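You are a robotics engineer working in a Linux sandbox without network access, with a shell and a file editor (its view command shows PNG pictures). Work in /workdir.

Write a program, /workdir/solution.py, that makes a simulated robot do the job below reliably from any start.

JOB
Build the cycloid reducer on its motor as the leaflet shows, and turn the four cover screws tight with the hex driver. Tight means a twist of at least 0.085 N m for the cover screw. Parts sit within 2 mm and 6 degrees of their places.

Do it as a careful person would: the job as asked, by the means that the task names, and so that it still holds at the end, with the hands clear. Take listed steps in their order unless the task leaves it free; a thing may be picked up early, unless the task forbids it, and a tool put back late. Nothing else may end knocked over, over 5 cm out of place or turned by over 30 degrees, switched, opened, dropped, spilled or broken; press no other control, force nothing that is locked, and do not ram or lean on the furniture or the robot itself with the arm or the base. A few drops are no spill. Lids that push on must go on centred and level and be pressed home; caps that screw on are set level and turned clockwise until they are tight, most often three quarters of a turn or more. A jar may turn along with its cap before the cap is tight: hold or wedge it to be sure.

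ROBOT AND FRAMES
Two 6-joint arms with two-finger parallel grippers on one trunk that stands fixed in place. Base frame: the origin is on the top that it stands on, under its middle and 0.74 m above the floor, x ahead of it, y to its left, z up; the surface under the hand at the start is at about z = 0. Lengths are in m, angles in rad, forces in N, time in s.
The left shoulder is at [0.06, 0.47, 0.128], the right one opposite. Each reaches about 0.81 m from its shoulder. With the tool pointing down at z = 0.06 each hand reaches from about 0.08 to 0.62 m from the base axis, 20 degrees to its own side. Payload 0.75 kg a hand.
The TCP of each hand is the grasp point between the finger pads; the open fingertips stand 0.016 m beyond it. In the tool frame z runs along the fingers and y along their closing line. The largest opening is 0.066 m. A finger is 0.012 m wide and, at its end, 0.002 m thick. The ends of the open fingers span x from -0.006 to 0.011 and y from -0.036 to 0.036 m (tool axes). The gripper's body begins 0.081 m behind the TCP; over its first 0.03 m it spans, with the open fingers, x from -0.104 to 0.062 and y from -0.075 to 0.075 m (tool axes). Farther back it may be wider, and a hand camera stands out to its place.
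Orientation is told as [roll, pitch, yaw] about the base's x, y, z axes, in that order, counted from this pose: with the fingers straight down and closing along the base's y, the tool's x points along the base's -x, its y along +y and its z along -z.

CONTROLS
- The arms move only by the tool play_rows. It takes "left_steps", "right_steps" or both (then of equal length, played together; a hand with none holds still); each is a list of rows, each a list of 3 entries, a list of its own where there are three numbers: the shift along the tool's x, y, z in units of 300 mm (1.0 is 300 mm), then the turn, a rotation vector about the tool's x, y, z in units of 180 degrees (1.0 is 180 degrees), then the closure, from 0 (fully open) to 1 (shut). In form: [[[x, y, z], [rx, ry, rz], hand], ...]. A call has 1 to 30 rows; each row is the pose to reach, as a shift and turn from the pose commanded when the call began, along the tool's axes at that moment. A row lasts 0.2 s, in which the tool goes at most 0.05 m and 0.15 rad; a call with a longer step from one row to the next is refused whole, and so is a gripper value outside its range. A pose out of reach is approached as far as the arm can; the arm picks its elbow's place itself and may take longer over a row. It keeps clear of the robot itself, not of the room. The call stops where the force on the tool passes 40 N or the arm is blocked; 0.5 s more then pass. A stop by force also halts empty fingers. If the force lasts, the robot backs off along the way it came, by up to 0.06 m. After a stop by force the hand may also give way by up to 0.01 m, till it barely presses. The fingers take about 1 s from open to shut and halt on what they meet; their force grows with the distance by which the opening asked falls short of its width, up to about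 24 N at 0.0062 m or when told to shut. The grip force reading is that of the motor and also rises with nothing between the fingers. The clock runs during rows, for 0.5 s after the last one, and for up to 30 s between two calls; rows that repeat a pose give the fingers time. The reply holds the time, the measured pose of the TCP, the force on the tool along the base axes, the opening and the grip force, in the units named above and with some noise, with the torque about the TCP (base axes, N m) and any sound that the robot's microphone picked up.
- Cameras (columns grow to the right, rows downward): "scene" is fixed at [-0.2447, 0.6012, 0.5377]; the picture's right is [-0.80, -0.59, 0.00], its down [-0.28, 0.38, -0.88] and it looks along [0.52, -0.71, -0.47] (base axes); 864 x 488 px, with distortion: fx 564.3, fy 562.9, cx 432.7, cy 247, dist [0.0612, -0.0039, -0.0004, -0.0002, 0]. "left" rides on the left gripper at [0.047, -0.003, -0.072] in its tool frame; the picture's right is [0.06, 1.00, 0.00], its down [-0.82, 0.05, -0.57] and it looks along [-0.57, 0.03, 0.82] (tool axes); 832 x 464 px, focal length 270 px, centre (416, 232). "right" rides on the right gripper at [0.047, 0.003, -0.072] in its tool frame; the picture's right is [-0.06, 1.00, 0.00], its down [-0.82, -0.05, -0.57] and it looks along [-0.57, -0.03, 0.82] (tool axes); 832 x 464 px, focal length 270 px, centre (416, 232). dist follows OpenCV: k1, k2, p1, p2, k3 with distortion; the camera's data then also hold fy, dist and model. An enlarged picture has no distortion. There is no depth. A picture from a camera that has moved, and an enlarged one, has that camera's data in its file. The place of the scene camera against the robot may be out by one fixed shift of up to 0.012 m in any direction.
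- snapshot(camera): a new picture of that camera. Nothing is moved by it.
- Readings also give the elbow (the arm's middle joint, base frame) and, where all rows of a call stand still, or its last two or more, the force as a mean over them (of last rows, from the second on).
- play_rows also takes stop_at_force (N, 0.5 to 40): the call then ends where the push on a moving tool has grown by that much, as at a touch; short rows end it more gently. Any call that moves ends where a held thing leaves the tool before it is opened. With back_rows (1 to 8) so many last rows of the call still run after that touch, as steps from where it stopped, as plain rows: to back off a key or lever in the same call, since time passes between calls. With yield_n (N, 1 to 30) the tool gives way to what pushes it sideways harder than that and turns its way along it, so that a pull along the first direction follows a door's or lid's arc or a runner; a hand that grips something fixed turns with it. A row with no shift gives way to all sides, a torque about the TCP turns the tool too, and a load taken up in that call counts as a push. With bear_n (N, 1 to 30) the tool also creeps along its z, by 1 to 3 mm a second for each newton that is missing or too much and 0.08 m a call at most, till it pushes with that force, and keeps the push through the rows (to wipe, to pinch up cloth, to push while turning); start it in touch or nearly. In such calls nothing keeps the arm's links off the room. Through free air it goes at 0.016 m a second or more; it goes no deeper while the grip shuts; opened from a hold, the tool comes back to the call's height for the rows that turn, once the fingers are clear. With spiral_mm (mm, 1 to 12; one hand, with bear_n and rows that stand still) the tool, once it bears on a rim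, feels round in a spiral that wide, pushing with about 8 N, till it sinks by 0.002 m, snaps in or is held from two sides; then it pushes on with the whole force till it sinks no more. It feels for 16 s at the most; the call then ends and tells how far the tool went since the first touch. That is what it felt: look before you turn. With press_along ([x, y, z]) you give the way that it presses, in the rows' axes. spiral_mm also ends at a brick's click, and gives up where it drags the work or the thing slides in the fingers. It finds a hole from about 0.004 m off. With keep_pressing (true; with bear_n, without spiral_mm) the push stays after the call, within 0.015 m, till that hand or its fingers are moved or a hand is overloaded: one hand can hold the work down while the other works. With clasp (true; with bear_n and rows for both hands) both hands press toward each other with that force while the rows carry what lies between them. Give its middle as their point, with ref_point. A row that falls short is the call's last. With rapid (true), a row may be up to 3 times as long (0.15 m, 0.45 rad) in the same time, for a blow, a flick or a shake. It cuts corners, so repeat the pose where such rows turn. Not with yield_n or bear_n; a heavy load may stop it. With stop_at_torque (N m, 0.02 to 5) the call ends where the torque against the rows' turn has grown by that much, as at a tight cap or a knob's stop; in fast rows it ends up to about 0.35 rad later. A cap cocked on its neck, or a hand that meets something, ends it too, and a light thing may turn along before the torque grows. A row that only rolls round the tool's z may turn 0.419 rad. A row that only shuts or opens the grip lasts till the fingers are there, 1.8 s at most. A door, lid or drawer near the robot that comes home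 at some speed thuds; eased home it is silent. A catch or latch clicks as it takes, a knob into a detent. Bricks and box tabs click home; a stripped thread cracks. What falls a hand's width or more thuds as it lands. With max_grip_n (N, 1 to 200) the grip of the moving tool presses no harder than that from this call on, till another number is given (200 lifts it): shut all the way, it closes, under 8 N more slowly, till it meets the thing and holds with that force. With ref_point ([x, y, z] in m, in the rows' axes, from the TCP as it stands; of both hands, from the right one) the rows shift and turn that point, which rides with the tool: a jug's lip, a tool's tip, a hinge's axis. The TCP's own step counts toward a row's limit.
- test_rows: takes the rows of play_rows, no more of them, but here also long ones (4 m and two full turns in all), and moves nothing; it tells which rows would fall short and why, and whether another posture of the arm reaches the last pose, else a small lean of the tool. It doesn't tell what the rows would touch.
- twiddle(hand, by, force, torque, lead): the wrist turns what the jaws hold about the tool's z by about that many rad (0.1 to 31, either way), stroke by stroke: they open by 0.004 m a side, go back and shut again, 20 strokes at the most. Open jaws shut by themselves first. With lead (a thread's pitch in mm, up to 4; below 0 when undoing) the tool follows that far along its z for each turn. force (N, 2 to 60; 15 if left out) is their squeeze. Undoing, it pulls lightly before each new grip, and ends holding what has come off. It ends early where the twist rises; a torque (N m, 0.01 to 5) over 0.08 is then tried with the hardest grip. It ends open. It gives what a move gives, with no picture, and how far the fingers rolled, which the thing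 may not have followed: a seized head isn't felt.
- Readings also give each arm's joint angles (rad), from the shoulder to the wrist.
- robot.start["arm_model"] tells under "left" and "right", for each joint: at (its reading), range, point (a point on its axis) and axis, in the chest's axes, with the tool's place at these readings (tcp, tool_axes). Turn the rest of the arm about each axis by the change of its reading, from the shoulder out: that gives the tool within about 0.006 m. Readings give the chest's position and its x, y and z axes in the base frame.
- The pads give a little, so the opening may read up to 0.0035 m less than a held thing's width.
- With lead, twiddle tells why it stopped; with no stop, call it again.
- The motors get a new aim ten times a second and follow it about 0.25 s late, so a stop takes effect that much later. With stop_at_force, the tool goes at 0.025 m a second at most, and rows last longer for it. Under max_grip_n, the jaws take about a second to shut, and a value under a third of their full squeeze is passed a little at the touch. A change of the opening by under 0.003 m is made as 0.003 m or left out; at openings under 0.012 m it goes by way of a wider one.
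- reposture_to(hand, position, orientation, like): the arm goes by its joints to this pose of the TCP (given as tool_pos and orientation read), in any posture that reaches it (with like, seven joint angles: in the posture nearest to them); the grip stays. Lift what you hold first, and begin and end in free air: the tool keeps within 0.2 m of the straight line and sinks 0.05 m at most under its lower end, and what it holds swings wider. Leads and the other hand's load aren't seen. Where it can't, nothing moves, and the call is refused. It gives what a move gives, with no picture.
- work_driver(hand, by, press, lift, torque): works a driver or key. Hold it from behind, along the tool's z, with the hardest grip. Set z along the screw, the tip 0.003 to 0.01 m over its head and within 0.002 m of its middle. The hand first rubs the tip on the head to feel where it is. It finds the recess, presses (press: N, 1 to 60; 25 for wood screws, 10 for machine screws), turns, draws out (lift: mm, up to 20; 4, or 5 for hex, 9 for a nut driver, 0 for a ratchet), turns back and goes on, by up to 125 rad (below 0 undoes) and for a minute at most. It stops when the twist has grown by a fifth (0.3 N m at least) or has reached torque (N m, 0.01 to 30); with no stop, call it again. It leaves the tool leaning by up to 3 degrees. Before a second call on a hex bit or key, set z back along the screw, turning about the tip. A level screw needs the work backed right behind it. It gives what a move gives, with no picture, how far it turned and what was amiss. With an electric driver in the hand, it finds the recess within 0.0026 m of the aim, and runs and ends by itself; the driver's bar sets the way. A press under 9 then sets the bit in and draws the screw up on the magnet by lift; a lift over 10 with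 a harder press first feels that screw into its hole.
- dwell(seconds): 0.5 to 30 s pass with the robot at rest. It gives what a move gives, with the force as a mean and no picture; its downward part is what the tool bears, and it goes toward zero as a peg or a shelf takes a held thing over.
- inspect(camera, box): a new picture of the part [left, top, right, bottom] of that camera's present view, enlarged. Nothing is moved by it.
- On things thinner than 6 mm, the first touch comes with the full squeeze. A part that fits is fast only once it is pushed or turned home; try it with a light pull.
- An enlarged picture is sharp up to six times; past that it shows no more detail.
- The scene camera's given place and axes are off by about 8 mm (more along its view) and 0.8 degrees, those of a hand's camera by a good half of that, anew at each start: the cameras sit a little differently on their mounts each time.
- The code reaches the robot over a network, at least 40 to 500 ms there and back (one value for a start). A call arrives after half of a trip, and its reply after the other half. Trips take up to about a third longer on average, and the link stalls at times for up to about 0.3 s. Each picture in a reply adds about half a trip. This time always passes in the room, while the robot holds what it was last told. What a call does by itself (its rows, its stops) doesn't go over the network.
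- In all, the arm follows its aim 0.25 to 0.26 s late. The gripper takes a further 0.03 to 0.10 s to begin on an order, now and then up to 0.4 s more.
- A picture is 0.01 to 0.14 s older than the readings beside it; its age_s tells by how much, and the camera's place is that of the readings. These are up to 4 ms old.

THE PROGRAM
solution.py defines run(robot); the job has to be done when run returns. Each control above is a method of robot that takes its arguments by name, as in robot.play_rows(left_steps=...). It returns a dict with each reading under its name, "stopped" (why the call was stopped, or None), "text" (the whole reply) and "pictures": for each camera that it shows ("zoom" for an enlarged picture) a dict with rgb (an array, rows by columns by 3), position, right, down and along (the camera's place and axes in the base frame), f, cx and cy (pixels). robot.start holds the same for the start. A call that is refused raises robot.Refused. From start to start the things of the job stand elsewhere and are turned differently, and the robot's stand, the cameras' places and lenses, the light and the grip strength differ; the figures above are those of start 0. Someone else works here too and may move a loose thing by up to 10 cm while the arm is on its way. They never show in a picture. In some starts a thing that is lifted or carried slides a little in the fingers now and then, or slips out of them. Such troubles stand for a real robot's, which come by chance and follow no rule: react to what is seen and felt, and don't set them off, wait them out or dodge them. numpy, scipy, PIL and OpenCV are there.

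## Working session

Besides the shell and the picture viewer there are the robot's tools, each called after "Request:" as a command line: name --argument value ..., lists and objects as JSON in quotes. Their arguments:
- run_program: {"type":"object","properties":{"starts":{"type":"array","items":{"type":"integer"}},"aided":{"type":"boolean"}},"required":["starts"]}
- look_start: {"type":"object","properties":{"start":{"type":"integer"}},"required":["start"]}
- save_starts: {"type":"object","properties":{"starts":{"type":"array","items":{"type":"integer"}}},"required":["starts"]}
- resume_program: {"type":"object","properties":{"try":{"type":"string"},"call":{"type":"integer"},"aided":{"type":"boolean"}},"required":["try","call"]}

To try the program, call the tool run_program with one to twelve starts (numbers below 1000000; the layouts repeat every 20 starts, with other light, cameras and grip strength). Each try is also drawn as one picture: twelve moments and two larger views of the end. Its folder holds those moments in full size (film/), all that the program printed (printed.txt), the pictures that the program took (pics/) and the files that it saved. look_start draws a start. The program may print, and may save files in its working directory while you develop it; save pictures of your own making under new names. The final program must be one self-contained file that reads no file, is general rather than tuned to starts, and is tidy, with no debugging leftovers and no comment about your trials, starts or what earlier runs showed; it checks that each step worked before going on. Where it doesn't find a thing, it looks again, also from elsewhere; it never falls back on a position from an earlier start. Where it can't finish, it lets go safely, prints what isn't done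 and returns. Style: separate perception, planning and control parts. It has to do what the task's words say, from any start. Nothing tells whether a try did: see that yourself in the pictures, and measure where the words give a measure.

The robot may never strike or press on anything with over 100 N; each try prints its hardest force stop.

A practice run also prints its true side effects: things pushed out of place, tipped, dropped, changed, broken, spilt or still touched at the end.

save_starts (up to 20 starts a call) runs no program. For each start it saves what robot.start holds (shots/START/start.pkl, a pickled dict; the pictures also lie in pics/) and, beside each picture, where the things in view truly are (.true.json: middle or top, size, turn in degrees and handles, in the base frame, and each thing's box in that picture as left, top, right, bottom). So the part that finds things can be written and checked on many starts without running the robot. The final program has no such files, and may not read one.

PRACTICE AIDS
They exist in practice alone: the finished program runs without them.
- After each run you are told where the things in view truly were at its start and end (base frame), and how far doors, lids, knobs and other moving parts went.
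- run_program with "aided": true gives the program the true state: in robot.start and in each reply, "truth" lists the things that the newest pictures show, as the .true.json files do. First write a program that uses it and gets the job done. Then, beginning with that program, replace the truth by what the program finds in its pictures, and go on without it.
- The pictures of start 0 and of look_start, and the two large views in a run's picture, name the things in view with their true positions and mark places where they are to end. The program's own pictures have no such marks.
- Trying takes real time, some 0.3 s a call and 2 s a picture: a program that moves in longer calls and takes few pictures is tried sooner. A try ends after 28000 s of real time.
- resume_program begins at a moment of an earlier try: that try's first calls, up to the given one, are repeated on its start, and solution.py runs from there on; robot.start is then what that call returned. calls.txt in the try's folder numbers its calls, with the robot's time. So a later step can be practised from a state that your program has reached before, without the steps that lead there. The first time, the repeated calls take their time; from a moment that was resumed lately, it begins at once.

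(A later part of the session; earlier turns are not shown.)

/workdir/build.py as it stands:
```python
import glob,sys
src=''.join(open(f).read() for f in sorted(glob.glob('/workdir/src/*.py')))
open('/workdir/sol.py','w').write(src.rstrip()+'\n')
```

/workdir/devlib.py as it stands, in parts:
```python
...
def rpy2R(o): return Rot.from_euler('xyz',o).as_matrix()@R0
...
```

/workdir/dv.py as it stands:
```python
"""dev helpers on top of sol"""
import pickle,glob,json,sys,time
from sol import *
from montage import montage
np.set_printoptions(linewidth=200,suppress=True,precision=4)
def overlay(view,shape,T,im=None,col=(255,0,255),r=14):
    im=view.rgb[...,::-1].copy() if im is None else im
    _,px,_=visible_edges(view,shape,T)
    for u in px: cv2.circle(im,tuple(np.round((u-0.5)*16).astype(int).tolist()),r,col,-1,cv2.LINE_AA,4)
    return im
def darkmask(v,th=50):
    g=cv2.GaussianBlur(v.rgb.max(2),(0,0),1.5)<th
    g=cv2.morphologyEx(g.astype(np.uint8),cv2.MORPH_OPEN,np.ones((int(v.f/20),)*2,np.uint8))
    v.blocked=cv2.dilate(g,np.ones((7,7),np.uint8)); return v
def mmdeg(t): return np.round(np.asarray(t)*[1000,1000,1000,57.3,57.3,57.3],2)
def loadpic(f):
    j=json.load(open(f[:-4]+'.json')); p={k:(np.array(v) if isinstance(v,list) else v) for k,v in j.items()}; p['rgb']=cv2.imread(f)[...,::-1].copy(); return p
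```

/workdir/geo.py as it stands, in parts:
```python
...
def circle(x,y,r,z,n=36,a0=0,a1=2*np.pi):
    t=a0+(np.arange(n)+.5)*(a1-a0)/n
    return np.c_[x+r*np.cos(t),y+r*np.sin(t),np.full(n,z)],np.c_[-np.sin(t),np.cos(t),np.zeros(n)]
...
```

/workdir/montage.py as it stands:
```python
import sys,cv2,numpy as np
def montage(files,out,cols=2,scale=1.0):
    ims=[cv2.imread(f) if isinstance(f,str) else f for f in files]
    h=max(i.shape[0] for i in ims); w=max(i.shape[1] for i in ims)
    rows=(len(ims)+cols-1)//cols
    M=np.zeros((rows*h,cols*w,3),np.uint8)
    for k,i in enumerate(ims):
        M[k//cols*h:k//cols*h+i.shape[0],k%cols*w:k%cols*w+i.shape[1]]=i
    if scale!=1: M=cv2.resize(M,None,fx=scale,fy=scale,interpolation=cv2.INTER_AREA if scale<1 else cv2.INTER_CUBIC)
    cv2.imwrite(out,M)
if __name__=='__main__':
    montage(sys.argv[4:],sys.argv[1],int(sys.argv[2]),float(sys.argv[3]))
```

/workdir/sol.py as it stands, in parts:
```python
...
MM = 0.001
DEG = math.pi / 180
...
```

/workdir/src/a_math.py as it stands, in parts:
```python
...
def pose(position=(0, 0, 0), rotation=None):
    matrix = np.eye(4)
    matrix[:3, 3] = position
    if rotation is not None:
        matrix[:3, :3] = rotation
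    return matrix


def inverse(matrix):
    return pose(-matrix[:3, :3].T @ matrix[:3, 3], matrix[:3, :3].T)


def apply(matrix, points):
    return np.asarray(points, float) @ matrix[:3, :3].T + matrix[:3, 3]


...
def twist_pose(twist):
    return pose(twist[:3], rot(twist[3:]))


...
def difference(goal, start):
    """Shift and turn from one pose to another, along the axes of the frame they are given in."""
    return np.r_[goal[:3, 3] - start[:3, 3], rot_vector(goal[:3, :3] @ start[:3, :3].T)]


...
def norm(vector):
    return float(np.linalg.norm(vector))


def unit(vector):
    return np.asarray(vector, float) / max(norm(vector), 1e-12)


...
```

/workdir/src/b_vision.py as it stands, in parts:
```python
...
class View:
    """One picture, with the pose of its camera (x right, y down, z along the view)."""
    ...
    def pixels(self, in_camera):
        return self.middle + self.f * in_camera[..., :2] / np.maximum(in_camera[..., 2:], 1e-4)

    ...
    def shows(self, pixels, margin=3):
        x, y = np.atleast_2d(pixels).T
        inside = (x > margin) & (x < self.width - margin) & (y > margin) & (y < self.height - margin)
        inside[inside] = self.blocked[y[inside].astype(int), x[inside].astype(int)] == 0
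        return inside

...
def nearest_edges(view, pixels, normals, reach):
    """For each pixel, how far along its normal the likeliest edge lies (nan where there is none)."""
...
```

View /workdir/v/m1.png

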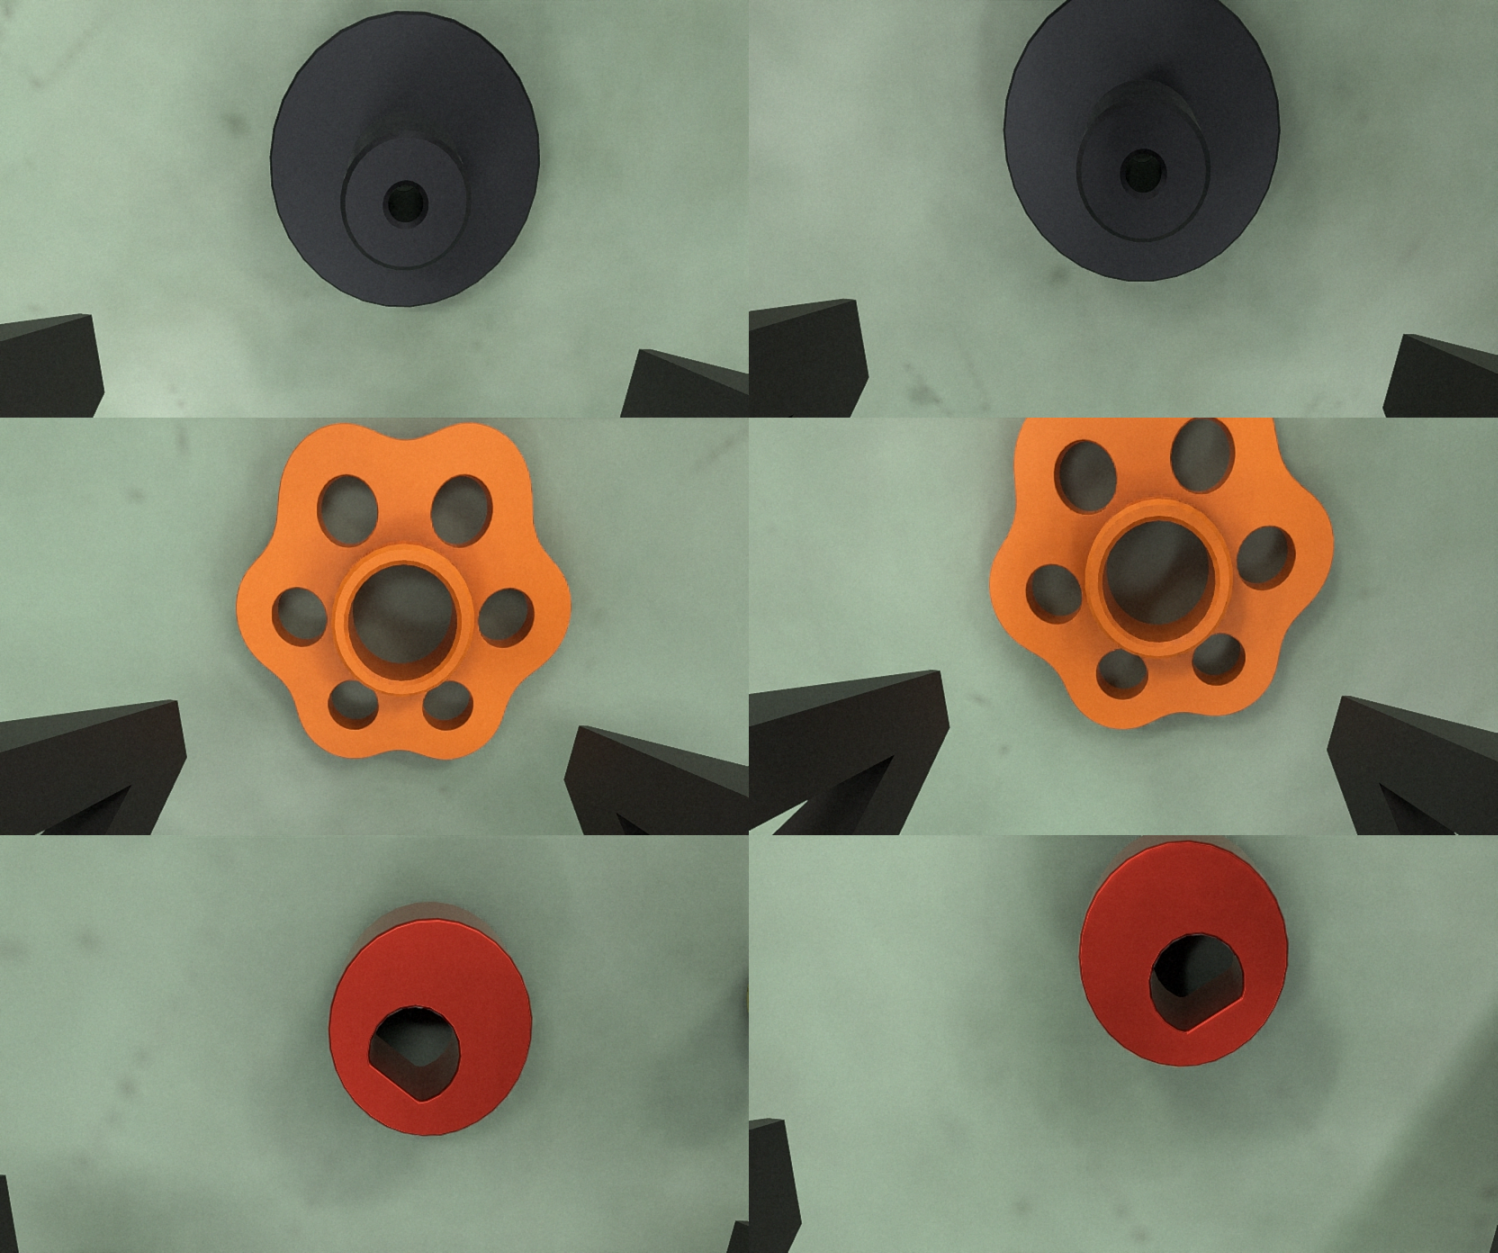

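View /workdir/v/m2.png

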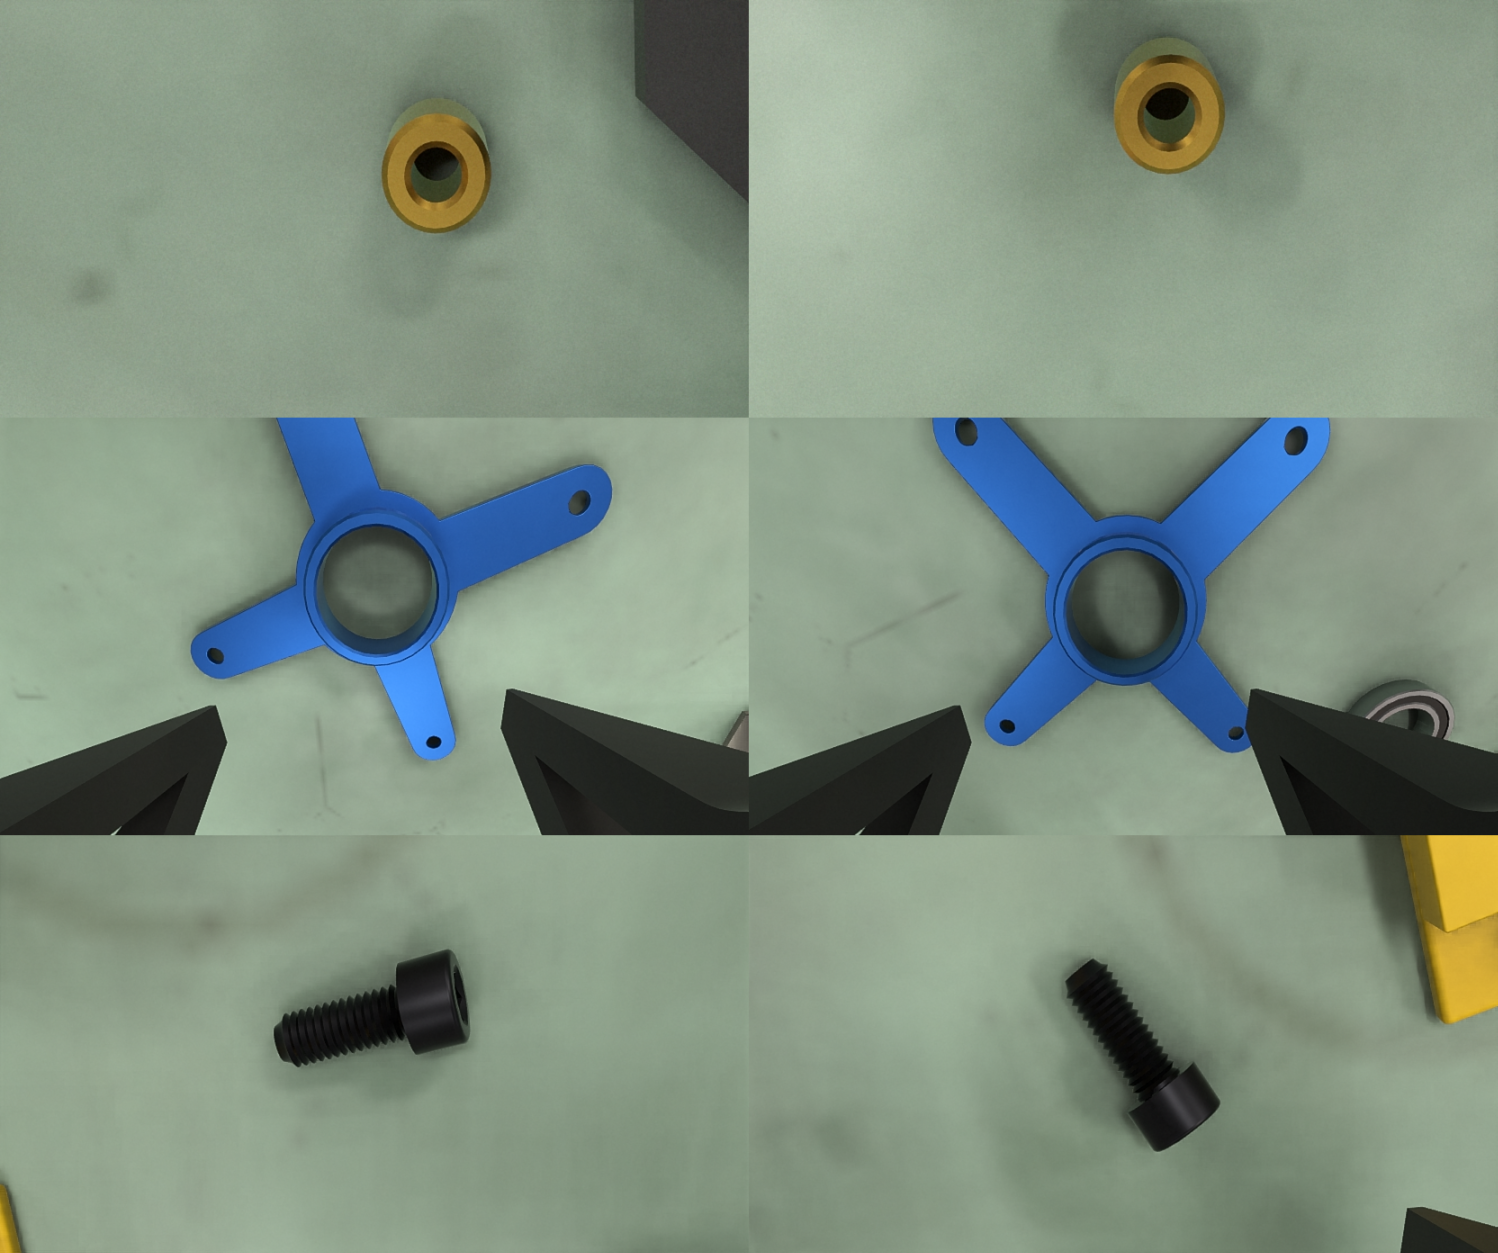

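```bash
cd /workdir && python3 montage.py v/m1.png 2 0.8 shots/1/pics/000_left.png shots/1/pics/000_right.png runs/007_start1/f_left_60_full.png runs/007_start1/f_left_85_full.png; python3 montage.py v/m2.png 5 0.38 shots/{0..19}/pics/000_scene.png; cat solution.py | head -70
```

```text
import sys,os
sys.path.insert(0,'/workdir')
from devlib import *
def run(robot):
    rng=np.random.default_rng(3);log=[]
    M=np.array([0.2705,0.0718,0.07])
    for side in('left','right'):
        K=Kin(side);A=Arm(robot,side)
        def goto(p,R):
            q=K.ik(p,R)
            try: r=robot.reposture_to(hand=side,position=list(p),orientation=list(R2rpy(R)),like=q7(q))
            except robot.Refused as e: print(e); return None
            A.take(r);A.cp=p;A.cR=R
            return robot.dwell(seconds=1)
        other=Kin('right' if side=='left' else 'left')
        if side=='left': robot.reposture_to(hand='right',position=[0.3,-0.47,0.3],orientation=[0,0,0])
        goto(np.array([0.22,-0.3*K.sg,0.2]),rpy2R([0,0.5,0]))
        for g in(0,0.3,0.6,0.85,1,0):
            r=A.go(A.cp,g=g,hold=6)
            s=robot.snapshot(camera=side)['pictures'][side];s['w']=A.w;save('f_%s_%d_full'%(side,g*100),s)
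            s=zoom(robot,side,(416,200),2.5);s['w']=A.w;save('f_%s_%d_z'%(side,g*100),s)
        n=0
        while n<36:
            p=np.array([rng.uniform(0.12,0.42),-K.sg*rng.uniform(-0.1,0.35),rng.uniform(0.16,0.27)])
            if n%3 and np.linalg.norm(p[:2]-M[:2])>0.17: continue
            R=Rv(np.r_[rng.normal(0,0.25 if n%2 else 0.03,2),0])@rpy2R([0,0,rng.uniform(-3.14,3.14)])
            q=K.ik(p,R)
            if q is None or abs(q[5])>2.9 or q[4]>2.15 or q[4]<0.4 or q[2]<0.4 or R[2,2]>-0.8: continue
            c=p+R@[0.047,0,-0.072];d=R.T@(M-c);z=d@[-0.57,0,0.82];u=270*d[1]/z;v=232+270*(d@[-0.82,0,-0.57])/z
            if z<0 or not((abs(u)<250 and 70<v<130) or (abs(u)<30 and 130<v<300)): continue
            r=goto(p,R)
            if r is None: continue
            n+=1
            s=zoom(robot,side,(416+u,v),float(np.clip(z/0.2*2.0,1.5,4.5)))
            log.append((side,q,r,s))
        goto(np.array([0.3,-0.47*K.sg,0.3]),rpy2R([0,0,0]))
    pickle.dump(log,open('log.pkl','wb'))
```

View /workdir/v/m1.png

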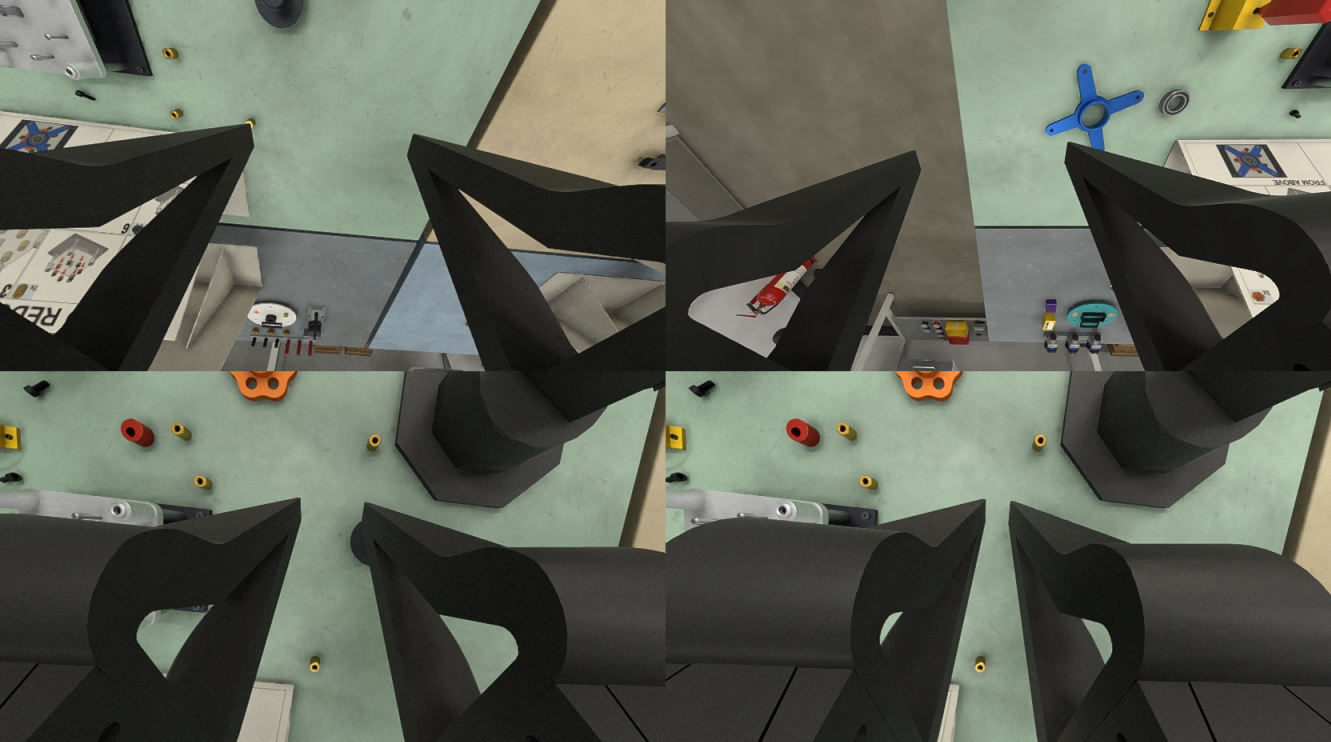

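View /workdir/v/m2.png

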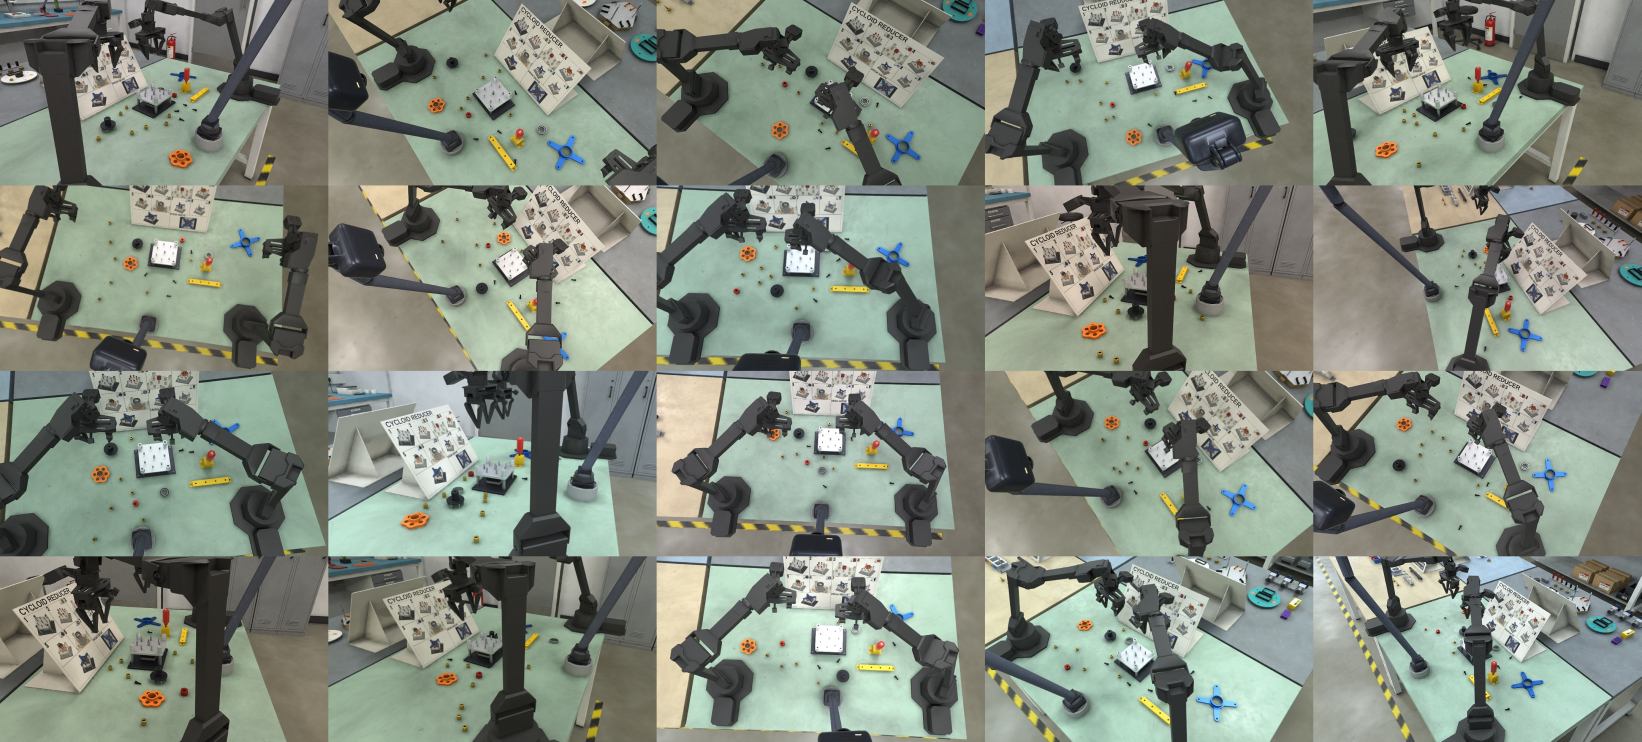

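```bash
cd /workdir && cat geo.py && cat g2.py | head -40; cd runs/007_start1; python3 ../../montage.py ../../v/m1.png 2 0.9 f_left_0_z.png f_left_30_z.png f_left_60_z.png f_left_85_z.png f_right_30_z.png f_right_100_z.png
```

```text
"""dev: parametric edge fit for measuring geometry"""
import numpy as np,cv2,pickle,math
from scipy.optimize import least_squares
from devlib import Rv,rv,rz
def campose(p): return np.array([p['right'],p['down'],p['along']]).T, np.array(p['position'])
def orth(R): u,_,v=np.linalg.svd(R); return u@v
def project(p,R,c,P):
    d=(P-c)@R
    return np.c_[p['cx']+p['f']*d[:,0]/d[:,2],p['cy']+p['f']*d[:,1]/d[:,2]]
def circle(x,y,r,z,n=36,a0=0,a1=2*np.pi):
    t=a0+(np.arange(n)+.5)*(a1-a0)/n
    return np.c_[x+r*np.cos(t),y+r*np.sin(t),np.full(n,z)],np.c_[-np.sin(t),np.cos(t),np.zeros(n)]
def sil(x,y,r,z0,z1,c,n=8):
    d=c[:2]-[x,y]; a=math.atan2(d[1],d[0]); b=math.acos(min(1,r/np.linalg.norm(d)))
    z=z0+(z1-z0)*(np.arange(n)+.5)/n
    P=np.vstack([np.c_[np.full(n,x+r*np.cos(a+s*b)),np.full(n,y+r*np.sin(a+s*b)),z] for s in(-1,1)])
    return P,np.tile([0,0,1.],(2*n,1))
def line(a,b,n=20):
    a=np.array(a,float);b=np.array(b,float);t=((np.arange(n)+.5)/n)[:,None]
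    return a+(b-a)*t,np.tile((b-a)/np.linalg.norm(b-a),(n,1))
def hidden(P,c,cyl,m=0.00005):
    h=np.zeros(len(P),bool);D=c-P
    dz=np.where(np.abs(D[:,2])<1e-9,1e-9,D[:,2])
    for x,y,r,z0,z1 in cyl:
        ta=(z0+m-P[:,2])/dz;tb=(z1-m-P[:,2])/dz
        t0=np.maximum(np.minimum(ta,tb),0);t1=np.minimum(np.maximum(ta,tb),1)
        o=P[:,:2]-[x,y];t=np.clip(-(o*D[:,:2]).sum(1)/(D[:,:2]**2).sum(1),t0,t1)
        h|=(t1>t0)&(np.linalg.norm(o+t[:,None]*D[:,:2],axis=1)<r-m)
    return h
def search(img,uv,nrm,rng,along=3,smooth=1.0):
    k=np.arange(-int(rng+3),int(rng+3)+1,1.0); tg=np.c_[-nrm[:,1],nrm[:,0]]
    prof=0
    for s in range(-along,along+1):
        X=uv[:,None,:]+k[None,:,None]*nrm[:,None,:]+s*tg[:,None,:]-0.5
        prof=prof+cv2.remap(img,X[...,0].astype(np.float32),X[...,1].astype(np.float32),cv2.INTER_LINEAR,borderMode=cv2.BORDER_REPLICATE)
    prof/=2*along+1
    from scipy.ndimage import gaussian_filter1d
    g=np.linalg.norm(gaussian_filter1d(prof,smooth,axis=1,order=1),axis=2)
    pk=np.zeros_like(g);pk[:,1:-1]=np.where((g[:,1:-1]>=g[:,:-2])&(g[:,1:-1]>g[:,2:]),g[:,1:-1],0)
    sc=np.sqrt(pk)*np.exp(-0.5*(k/(0.7*rng))**2)*(np.abs(k)<=rng)*(pk>2.0)
    i=np.clip(sc.argmax(1),1,len(k)-2);r=np.arange(len(i))
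    a,b,c=g[r,i-1],g[r,i],g[r,i+1]
    return k[i]+np.clip(0.5*(a-c)/np.minimum(a-2*b+c,-1e-6),-1,1),np.where(sc.max(1)>0,b,0)
def fit(views,poses,model,par,free,ranges,prior=None,verbose=True,free_pose=True):
    """views: list of (pic,pose index); poses: list of (R,c) camera in the object frame; model(par,c)->(dict name->(P,T)),cyl; ranges in mm"""
    par=dict(par);poses=list(poses)
    for rng in ranges:
        M=[]
        for p,i in views:
            R,c=poses[i];E,cyl=model(par,c)
            P=np.vstack([e[0] for e in E.values()]);T=np.vstack([e[1] for e in E.values()])
            nm=np.concatenate([[k.split('#')[0]]*len(e[0]) for k,e in E.items()])
            uv=project(p,R,c,P);t=project(p,R,c,P+1e-4*T)-uv;t/=np.linalg.norm(t,axis=1)[:,None]+1e-12;n=np.c_[-t[:,1],t[:,0]]
            H,W=p['rgb'].shape[:2];z=((P-c)@R)[:,2]
            ok=~hidden(P,c,cyl)&(uv[:,0]>5)&(uv[:,0]<W-5)&(uv[:,1]>5)&(uv[:,1]<H-5)&(z>0)
            if 'mask' in p:
                ii=np.where(ok)[0];ok[ii]&=~p['mask'][uv[ii,1].astype(int),uv[ii,0].astype(int)]
            idx=np.where(ok)[0]
            if not len(idx): M.append(None);continue
            s=p['f']/np.median(z[idx])/1000
            off,g=search(p['rgb'].astype(np.float32),uv[idx],n[idx],max(2,rng*s),smooth=max(0.8,rng*s/8))
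            k=g>0;idx=idx[k]
            M.append((idx,uv[idx]+off[k,None]*n[idx],n[idx],1/(s*max(rng/4,0.5/s)),nm[idx],s))
        def unpack(x):
            q=dict(par)
            for j,k in enumerate(free):q[k]=par[k]+x[j]*1e-3
            ps=[]
            for i,(R,c) in enumerate(poses):
                d=x[len(free)+6*i:len(free)+6*i+6] if free_pose else np.zeros(6);D=Rv(d[3:]*1e-2);piv=np.array([0,0,par.get('piv',0.07)])
                ps.append((D@R,D@(c-piv)+piv+d[:3]*1e-3))
            return q,ps
        def res(x,split=False):
            q,ps=unpack(x);o=[];cache={}
            for (p,i),m in zip(views,M):
                if m is None:continue
                R,c=ps[i]
                if i not in cache: cache[i]=np.vstack([e[0] for e in model(q,c)[0].values()])
                o.append(((project(p,R,c,cache[i][m[0]])-m[1])*m[2]).sum(1)*(m[3] if not split else 1/m[5]))
            if split:return np.concatenate(o)
            return np.concatenate(o+[x*0.05])
        n=len(free)+6*len(poses)*free_pose;x=np.zeros(n)
        r=res(x);J=np.array([(res(np.eye(n)[j]*1e-2)-r)/1e-2 for j in range(n)]).T
        for it in range(10):
            e=r+J@x;w=1/(1+e*e);w[-n:]=1
            x=-np.linalg.solve(J.T@(J*w[:,None]),J.T@(w*r))
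        e=res(x,True);par,poses=unpack(x)
    if verbose:
        nm=np.concatenate([m[4] for m in M if m is not None])
        for k in np.unique(nm): print('  %-10s n=%d med %.3f mad %.3f'%(k,(nm==k).sum(),np.median(e[nm==k]),np.median(np.abs(e[nm==k]))))
        print({k:round(float(par[k])*1000,2) for k in free})
    return par,poses
def draw(p,pose,model,par,col=(255,0,255)):
    R,c=pose;E,cyl=model(par,c);P=np.vstack([e[0] for e in E.values()]);P=P[~hidden(P,c,cyl)]
    im=p['rgb'][...,::-1].copy()
    for u in project(p,R,c,P):
        if np.abs(u).max()<5000: cv2.circle(im,tuple(np.round((u-0.5)*16).astype(int).tolist()),16,col,-1,cv2.LINE_AA,4)
    return im
def dark(p,th=45):
    g=cv2.GaussianBlur(p['rgb'].max(2),(0,0),1.5)<th
    g=cv2.morphologyEx(g.astype(np.uint8),cv2.MORPH_OPEN,np.ones((int(p['f']/12),)*2,np.uint8))
    return cv2.dilate(g,np.ones((11,11),np.uint8))>0
from g_motor import *
views,poses=pickle.load(open('v/gm.pkl','rb'))
views=[v for v in views if v[1] not in(0,7)]
G['zt']=.078;G['zpil']=.084;G['w']=.063
free=[k for k in G if k not in('zp','R')]
par,poses=fit(views,poses,motor,G,free,[1,0.8,0.6,0.5,0.4,0.3,0.25,0.2])
montage([draw(p,poses[i],motor,par) for p,i in views if any(k in p['name'] for k in('v1_shaft','v2_post1','v5_post1','v6_pin'))][:4],'v/a.png')
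pickle.dump((views,poses,par),open('v/gm2.pkl','wb'))
```

View /workdir/v/m1.png

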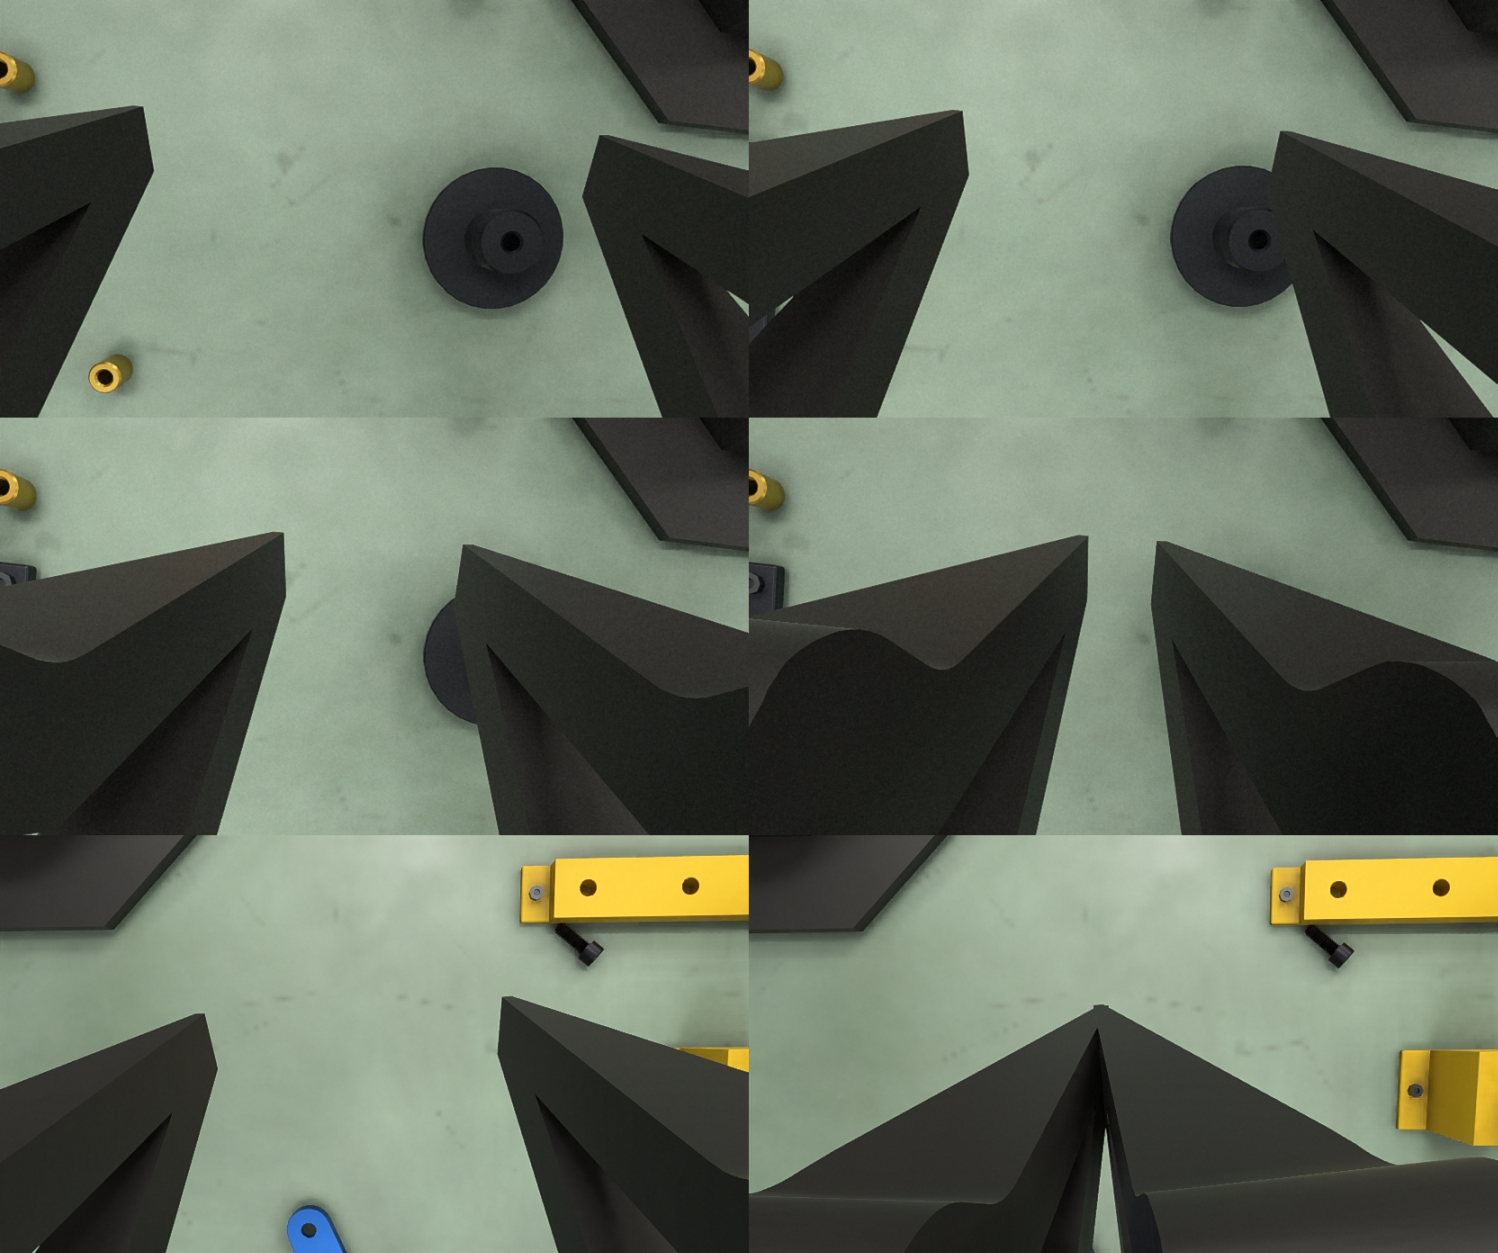

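```bash
cd /workdir && cat > g_finger.py <<'EOF'
from dv import *
from scipy.optimize import least_squares
import devlib as D
sets=[]
for st in(1,21,41,61):
    log=pickle.load(open('runs/007_start%d/log.pkl'%st,'rb'))
    for side in('left','right'):
        _,q,r,s=[l for l in log if l[0]==side][0]
        T=pose(r[side+'_tool_pos'],D.rpy2R(r[side+'_orientation']))
        M=inverse(T)@View(s).camera
        vs=[]
        for g in(0,30,60,85):
            for k in('z','full'):
                p=pickle.load(open('runs/007_start%d/f_%s_%d_%s.pkl'%(st,side,g,k),'rb'));v=View(p);v.w=p['w'];vs.append(v)
        sets.append((st,side,M,vs));print(st,side,M[:3,3]*1000,[v.w for v in vs[::2]])
st,side,M,vs=sets[0]
def tri(obs):
    def res(x): return np.concatenate([v.pixels(apply(inverse(M),x+[0,sg*v.w/2,0]*np.array([1,sg*sg,1])))-u for v,sg,u in obs])
    def res2(x): return np.concatenate([v.pixels(apply(inverse(M),np.array([x[0],sg*(x[1]+v.w/2),x[2]])))-u for v,sg,u in obs])
    r=least_squares(res2,[0.01,0,0.016]);return r.x*1000,np.abs(r.fun).max()
z=vs[::2];o=[(0,0),(749,0),(0,417.6),(749,417.6)]
def ob(L,R): return [(z[i],-1,(np.array(L[i])-o[i])/0.9) for i in range(4)]+[(z[i],1,(np.array(R[i])-o[i])/0.9) for i in range(4)]
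print('A',tri(ob([(143,106),(962,111),(283,533),(1088,536)],[(600,135),(1281,131),(463,545),(1157,541)])))
print('B',tri(ob([(154,171),(968,175),(286,597),(1087,600)],[(582,197),(1269,195),(455,609),(1151,605)])))
pickle.dump(sets,open('v/fsets.pkl','wb'))
EOF
python3 build.py; python3 g_finger.py
```

```text
1 left [ 49.3764  -2.6438 -70.6908] [0.066, 0.0461, 0.026, 0.01]
1 right [ 48.0904   2.9807 -70.9523] [0.066, 0.0461, 0.026, 0.01]
21 left [ 47.14    -4.412  -70.9386] [0.0654, 0.0459, 0.026, 0.0099]
21 right [ 46.6745   2.1904 -70.8889] [0.066, 0.0459, 0.026, 0.0099]
41 left [ 46.8302  -4.3149 -71.0341] [0.0655, 0.046, 0.026, 0.0099]
41 right [ 46.5717   2.7785 -70.924 ] [0.066, 0.046, 0.026, 0.0099]
61 left [ 48.8359  -3.5794 -70.5035] [0.066, 0.046, 0.026, 0.01]
61 right [ 47.8829   2.1714 -70.8641] [0.066, 0.046, 0.026, 0.01]
A (array([17.4345,  0.3665, 15.691 ]), np.float64(8.89238287023602))
B (array([ 7.2511,  0.3172, 15.3877]), np.float64(8.192801678859325))
```

```bash
cd /workdir && cat > g_finger2.py <<'EOF'
from dv import *
from scipy.optimize import least_squares
sets=pickle.load(open('v/fsets.pkl','rb'))
def model(p,w):
    A=p[0:3];B=p[3:6];C=B+np.array([p[6],p[7],-35]);A2=A+[0,p[8],0];Dd=A2+np.array([p[9],p[10],-25])
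    P=[];T=[];K=[]
    for sg in(-1,1):
        for k,(a,b,n,t0,t1) in enumerate(((A,B,10,.1,.9),(B,C,25,.03,1),(A2,Dd,25,.03,1),(A,A2,3,.3,.7))):
            t=np.linspace(t0,t1,n)[:,None];q=(a+(b-a)*t+[0,w*500,0])*[1,sg,1]
            P.append(q*MM);T.append(np.tile(unit(b-a)*[1,sg,1],(n,1)));K+=[k]*n
    return np.vstack(P),np.vstack(T),np.array(K)
def silhouette(v):
    g=cv2.GaussianBlur(v.rgb.astype(np.float32),(0,0),1)
    return (g.max(2)<105)
from scipy.ndimage import distance_transform_edt as edt, map_coordinates
p=np.array([14,0.2,15.7,4,0.2,15.7,-3,0.3,1.2,6,12.]);Ms=[s[2].copy() for s in sets]
SD=[[ (lambda m:(edt(~m)-edt(m)))(silhouette(v)) for v in s[3]] for s in sets]
def unpack(x): return x[:11],[s[2]@twist_pose(x[11+6*i:17+6*i]*[MM,MM,MM,DEG,DEG,DEG]) for i,s in enumerate(sets)]
def prior(x): return (x[11:].reshape(-1,6)/[4,4,4,.5,.5,.5]).ravel()
def res(x):
    p,Ms=unpack(x);o=[]
    for s,M,sd in zip(sets,Ms,SD):
        for v,d in list(zip(s[3],sd))[1::2]:
            P,_,_=model(p,v.w);u=v.pixels(apply(inverse(M),P))
            o.append(map_coordinates(d,[u[:,1]-.5,u[:,0]-.5],order=1,mode='nearest')*0.1)
    return np.r_[np.concatenate(o),prior(x)]
x=np.r_[p,np.zeros(6*len(sets))]
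for fs in(1,.2): x=least_squares(res,x,loss='cauchy',f_scale=fs,diff_step=None,max_nfev=40).x
print(x[:11])
for reach in(8,5,3,2,2):
    p,Ms=unpack(x);obs=[]
    for i,(s,M) in enumerate(zip(sets,Ms)):
        for v in s[3][::2]:
            P,T,K=model(p,v.w);u=v.pixels(apply(inverse(M),P));t=v.pixels(apply(inverse(M),P+T*1e-4))-u;t/=np.linalg.norm(t,axis=1)[:,None];n=t[:,::-1]*(-1,1)
            f=nearest_edges(v,u,n,reach);ok=~np.isnan(f)&v.shows(u)
            obs.append((i,v,ok,(u+n*f[:,None])[ok],n[ok],K[ok]))
    def res2(x,pr=True):
        p,Ms=unpack(x)
        o=np.concatenate([((v.pixels(apply(inverse(Ms[i]),model(p,v.w)[0][ok]))-u)*n).sum(1) for i,v,ok,u,n,K in obs])
        return np.r_[o,prior(x)*1.0] if pr else o
    x=least_squares(res2,x,loss='soft_l1',f_scale=1,max_nfev=15).x
    e=res2(x,False);K=np.concatenate([o[5] for o in obs]);print(reach,[np.round(np.median(np.abs(e[K==k])),2) for k in range(4)],x[:11])
p,Ms=unpack(x)
for s,M in zip(sets,Ms): print(s[0],s[1],M[:3,3]*1000,mmdeg(difference(M,s[2])))
ims=[]
for i in(0,3):
  for v in sets[i][3][0:6:4]:
    im=v.rgb[...,::-1].copy()
    for u in v.pixels(apply(inverse(Ms[i]),model(p,v.w)[0])): cv2.circle(im,tuple(np.round((u-0.5)*16).astype(int).tolist()),20,(255,0,255),-1,cv2.LINE_AA,4)
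    ims.append(im)
montage(ims,'v/a.png',2,0.7)
pickle.dump((p,Ms),open('v/fing.pkl','wb'))
EOF
time python3 g_finger2.py
```

```text
[  3.734    1.6205  24.4673  -3.5277   0.174   22.4165 -10.5681   2.7628   0.6962   9.9119  -1.8662]
8 [np.float64(0.59), np.float64(0.56), np.float64(0.94), np.float64(0.41)] [  8.6253  -0.0876  16.5734  -0.9856  -0.2135  17.0054 -12.9091   3.676    1.7165   9.1859  -1.0459]
5 [np.float64(0.48), np.float64(0.44), np.float64(1.18), np.float64(0.72)] [  8.7808   0.1236  17.8579  -0.7802  -0.1108  16.9796 -12.9997   3.7029   1.8225   8.8643  -1.1613]
3 [np.float64(0.39), np.float64(0.36), np.float64(0.56), np.float64(0.46)] [  8.7479   0.0871  17.6504  -0.9108  -0.0997  16.9479 -12.8672   3.6414   1.7661   8.3685   0.2747]
2 [np.float64(0.24), np.float64(0.28), np.float64(0.24), np.float64(0.22)] [  8.7303   0.0382  17.2761  -1.0719  -0.0962  16.8721 -12.8201   3.6063   1.5467   7.1439   4.0429]
2 [np.float64(0.19), np.float64(0.22), np.float64(0.19), np.float64(0.22)] [  8.6614   0.0153  17.0518  -1.2052  -0.0933  16.7919 -12.828    3.5978   1.4846   5.837    8.1644]
1 left [ 39.5585  -1.5287 -68.1967] [-9.82  1.12  2.49  0.26  0.36 -0.17]
1 right [ 48.3044   5.8394 -69.4629] [ 0.21  2.86  1.49  0.03 -0.07 -0.08]
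21 left [ 49.7162  -7.2352 -75.3609] [ 2.58 -2.82 -4.42 -0.45 -0.05  0.05]
21 right [ 41.8115   3.062  -66.2069] [-4.86  0.87  4.68 -0.31 -0.18  0.18]
41 left [ 50.0087  -8.4011 -70.7344] [ 3.18 -4.09  0.3  -0.41 -0.24 -0.16]
41 right [ 56.3793   6.4012 -77.5238] [ 9.81  3.62 -6.6   0.19  0.72  0.12]
61 left [ 51.5493  -6.2524 -71.942 ] [ 2.71 -2.67 -1.44 -0.62 -0.1  -0.12]
61 right [ 43.6374   9.8875 -70.0274] [-4.25  7.72  0.84  0.06 -0.03  0.19]
real	0m56.353s
user	1m7.965s
sys	0m0.721s
```

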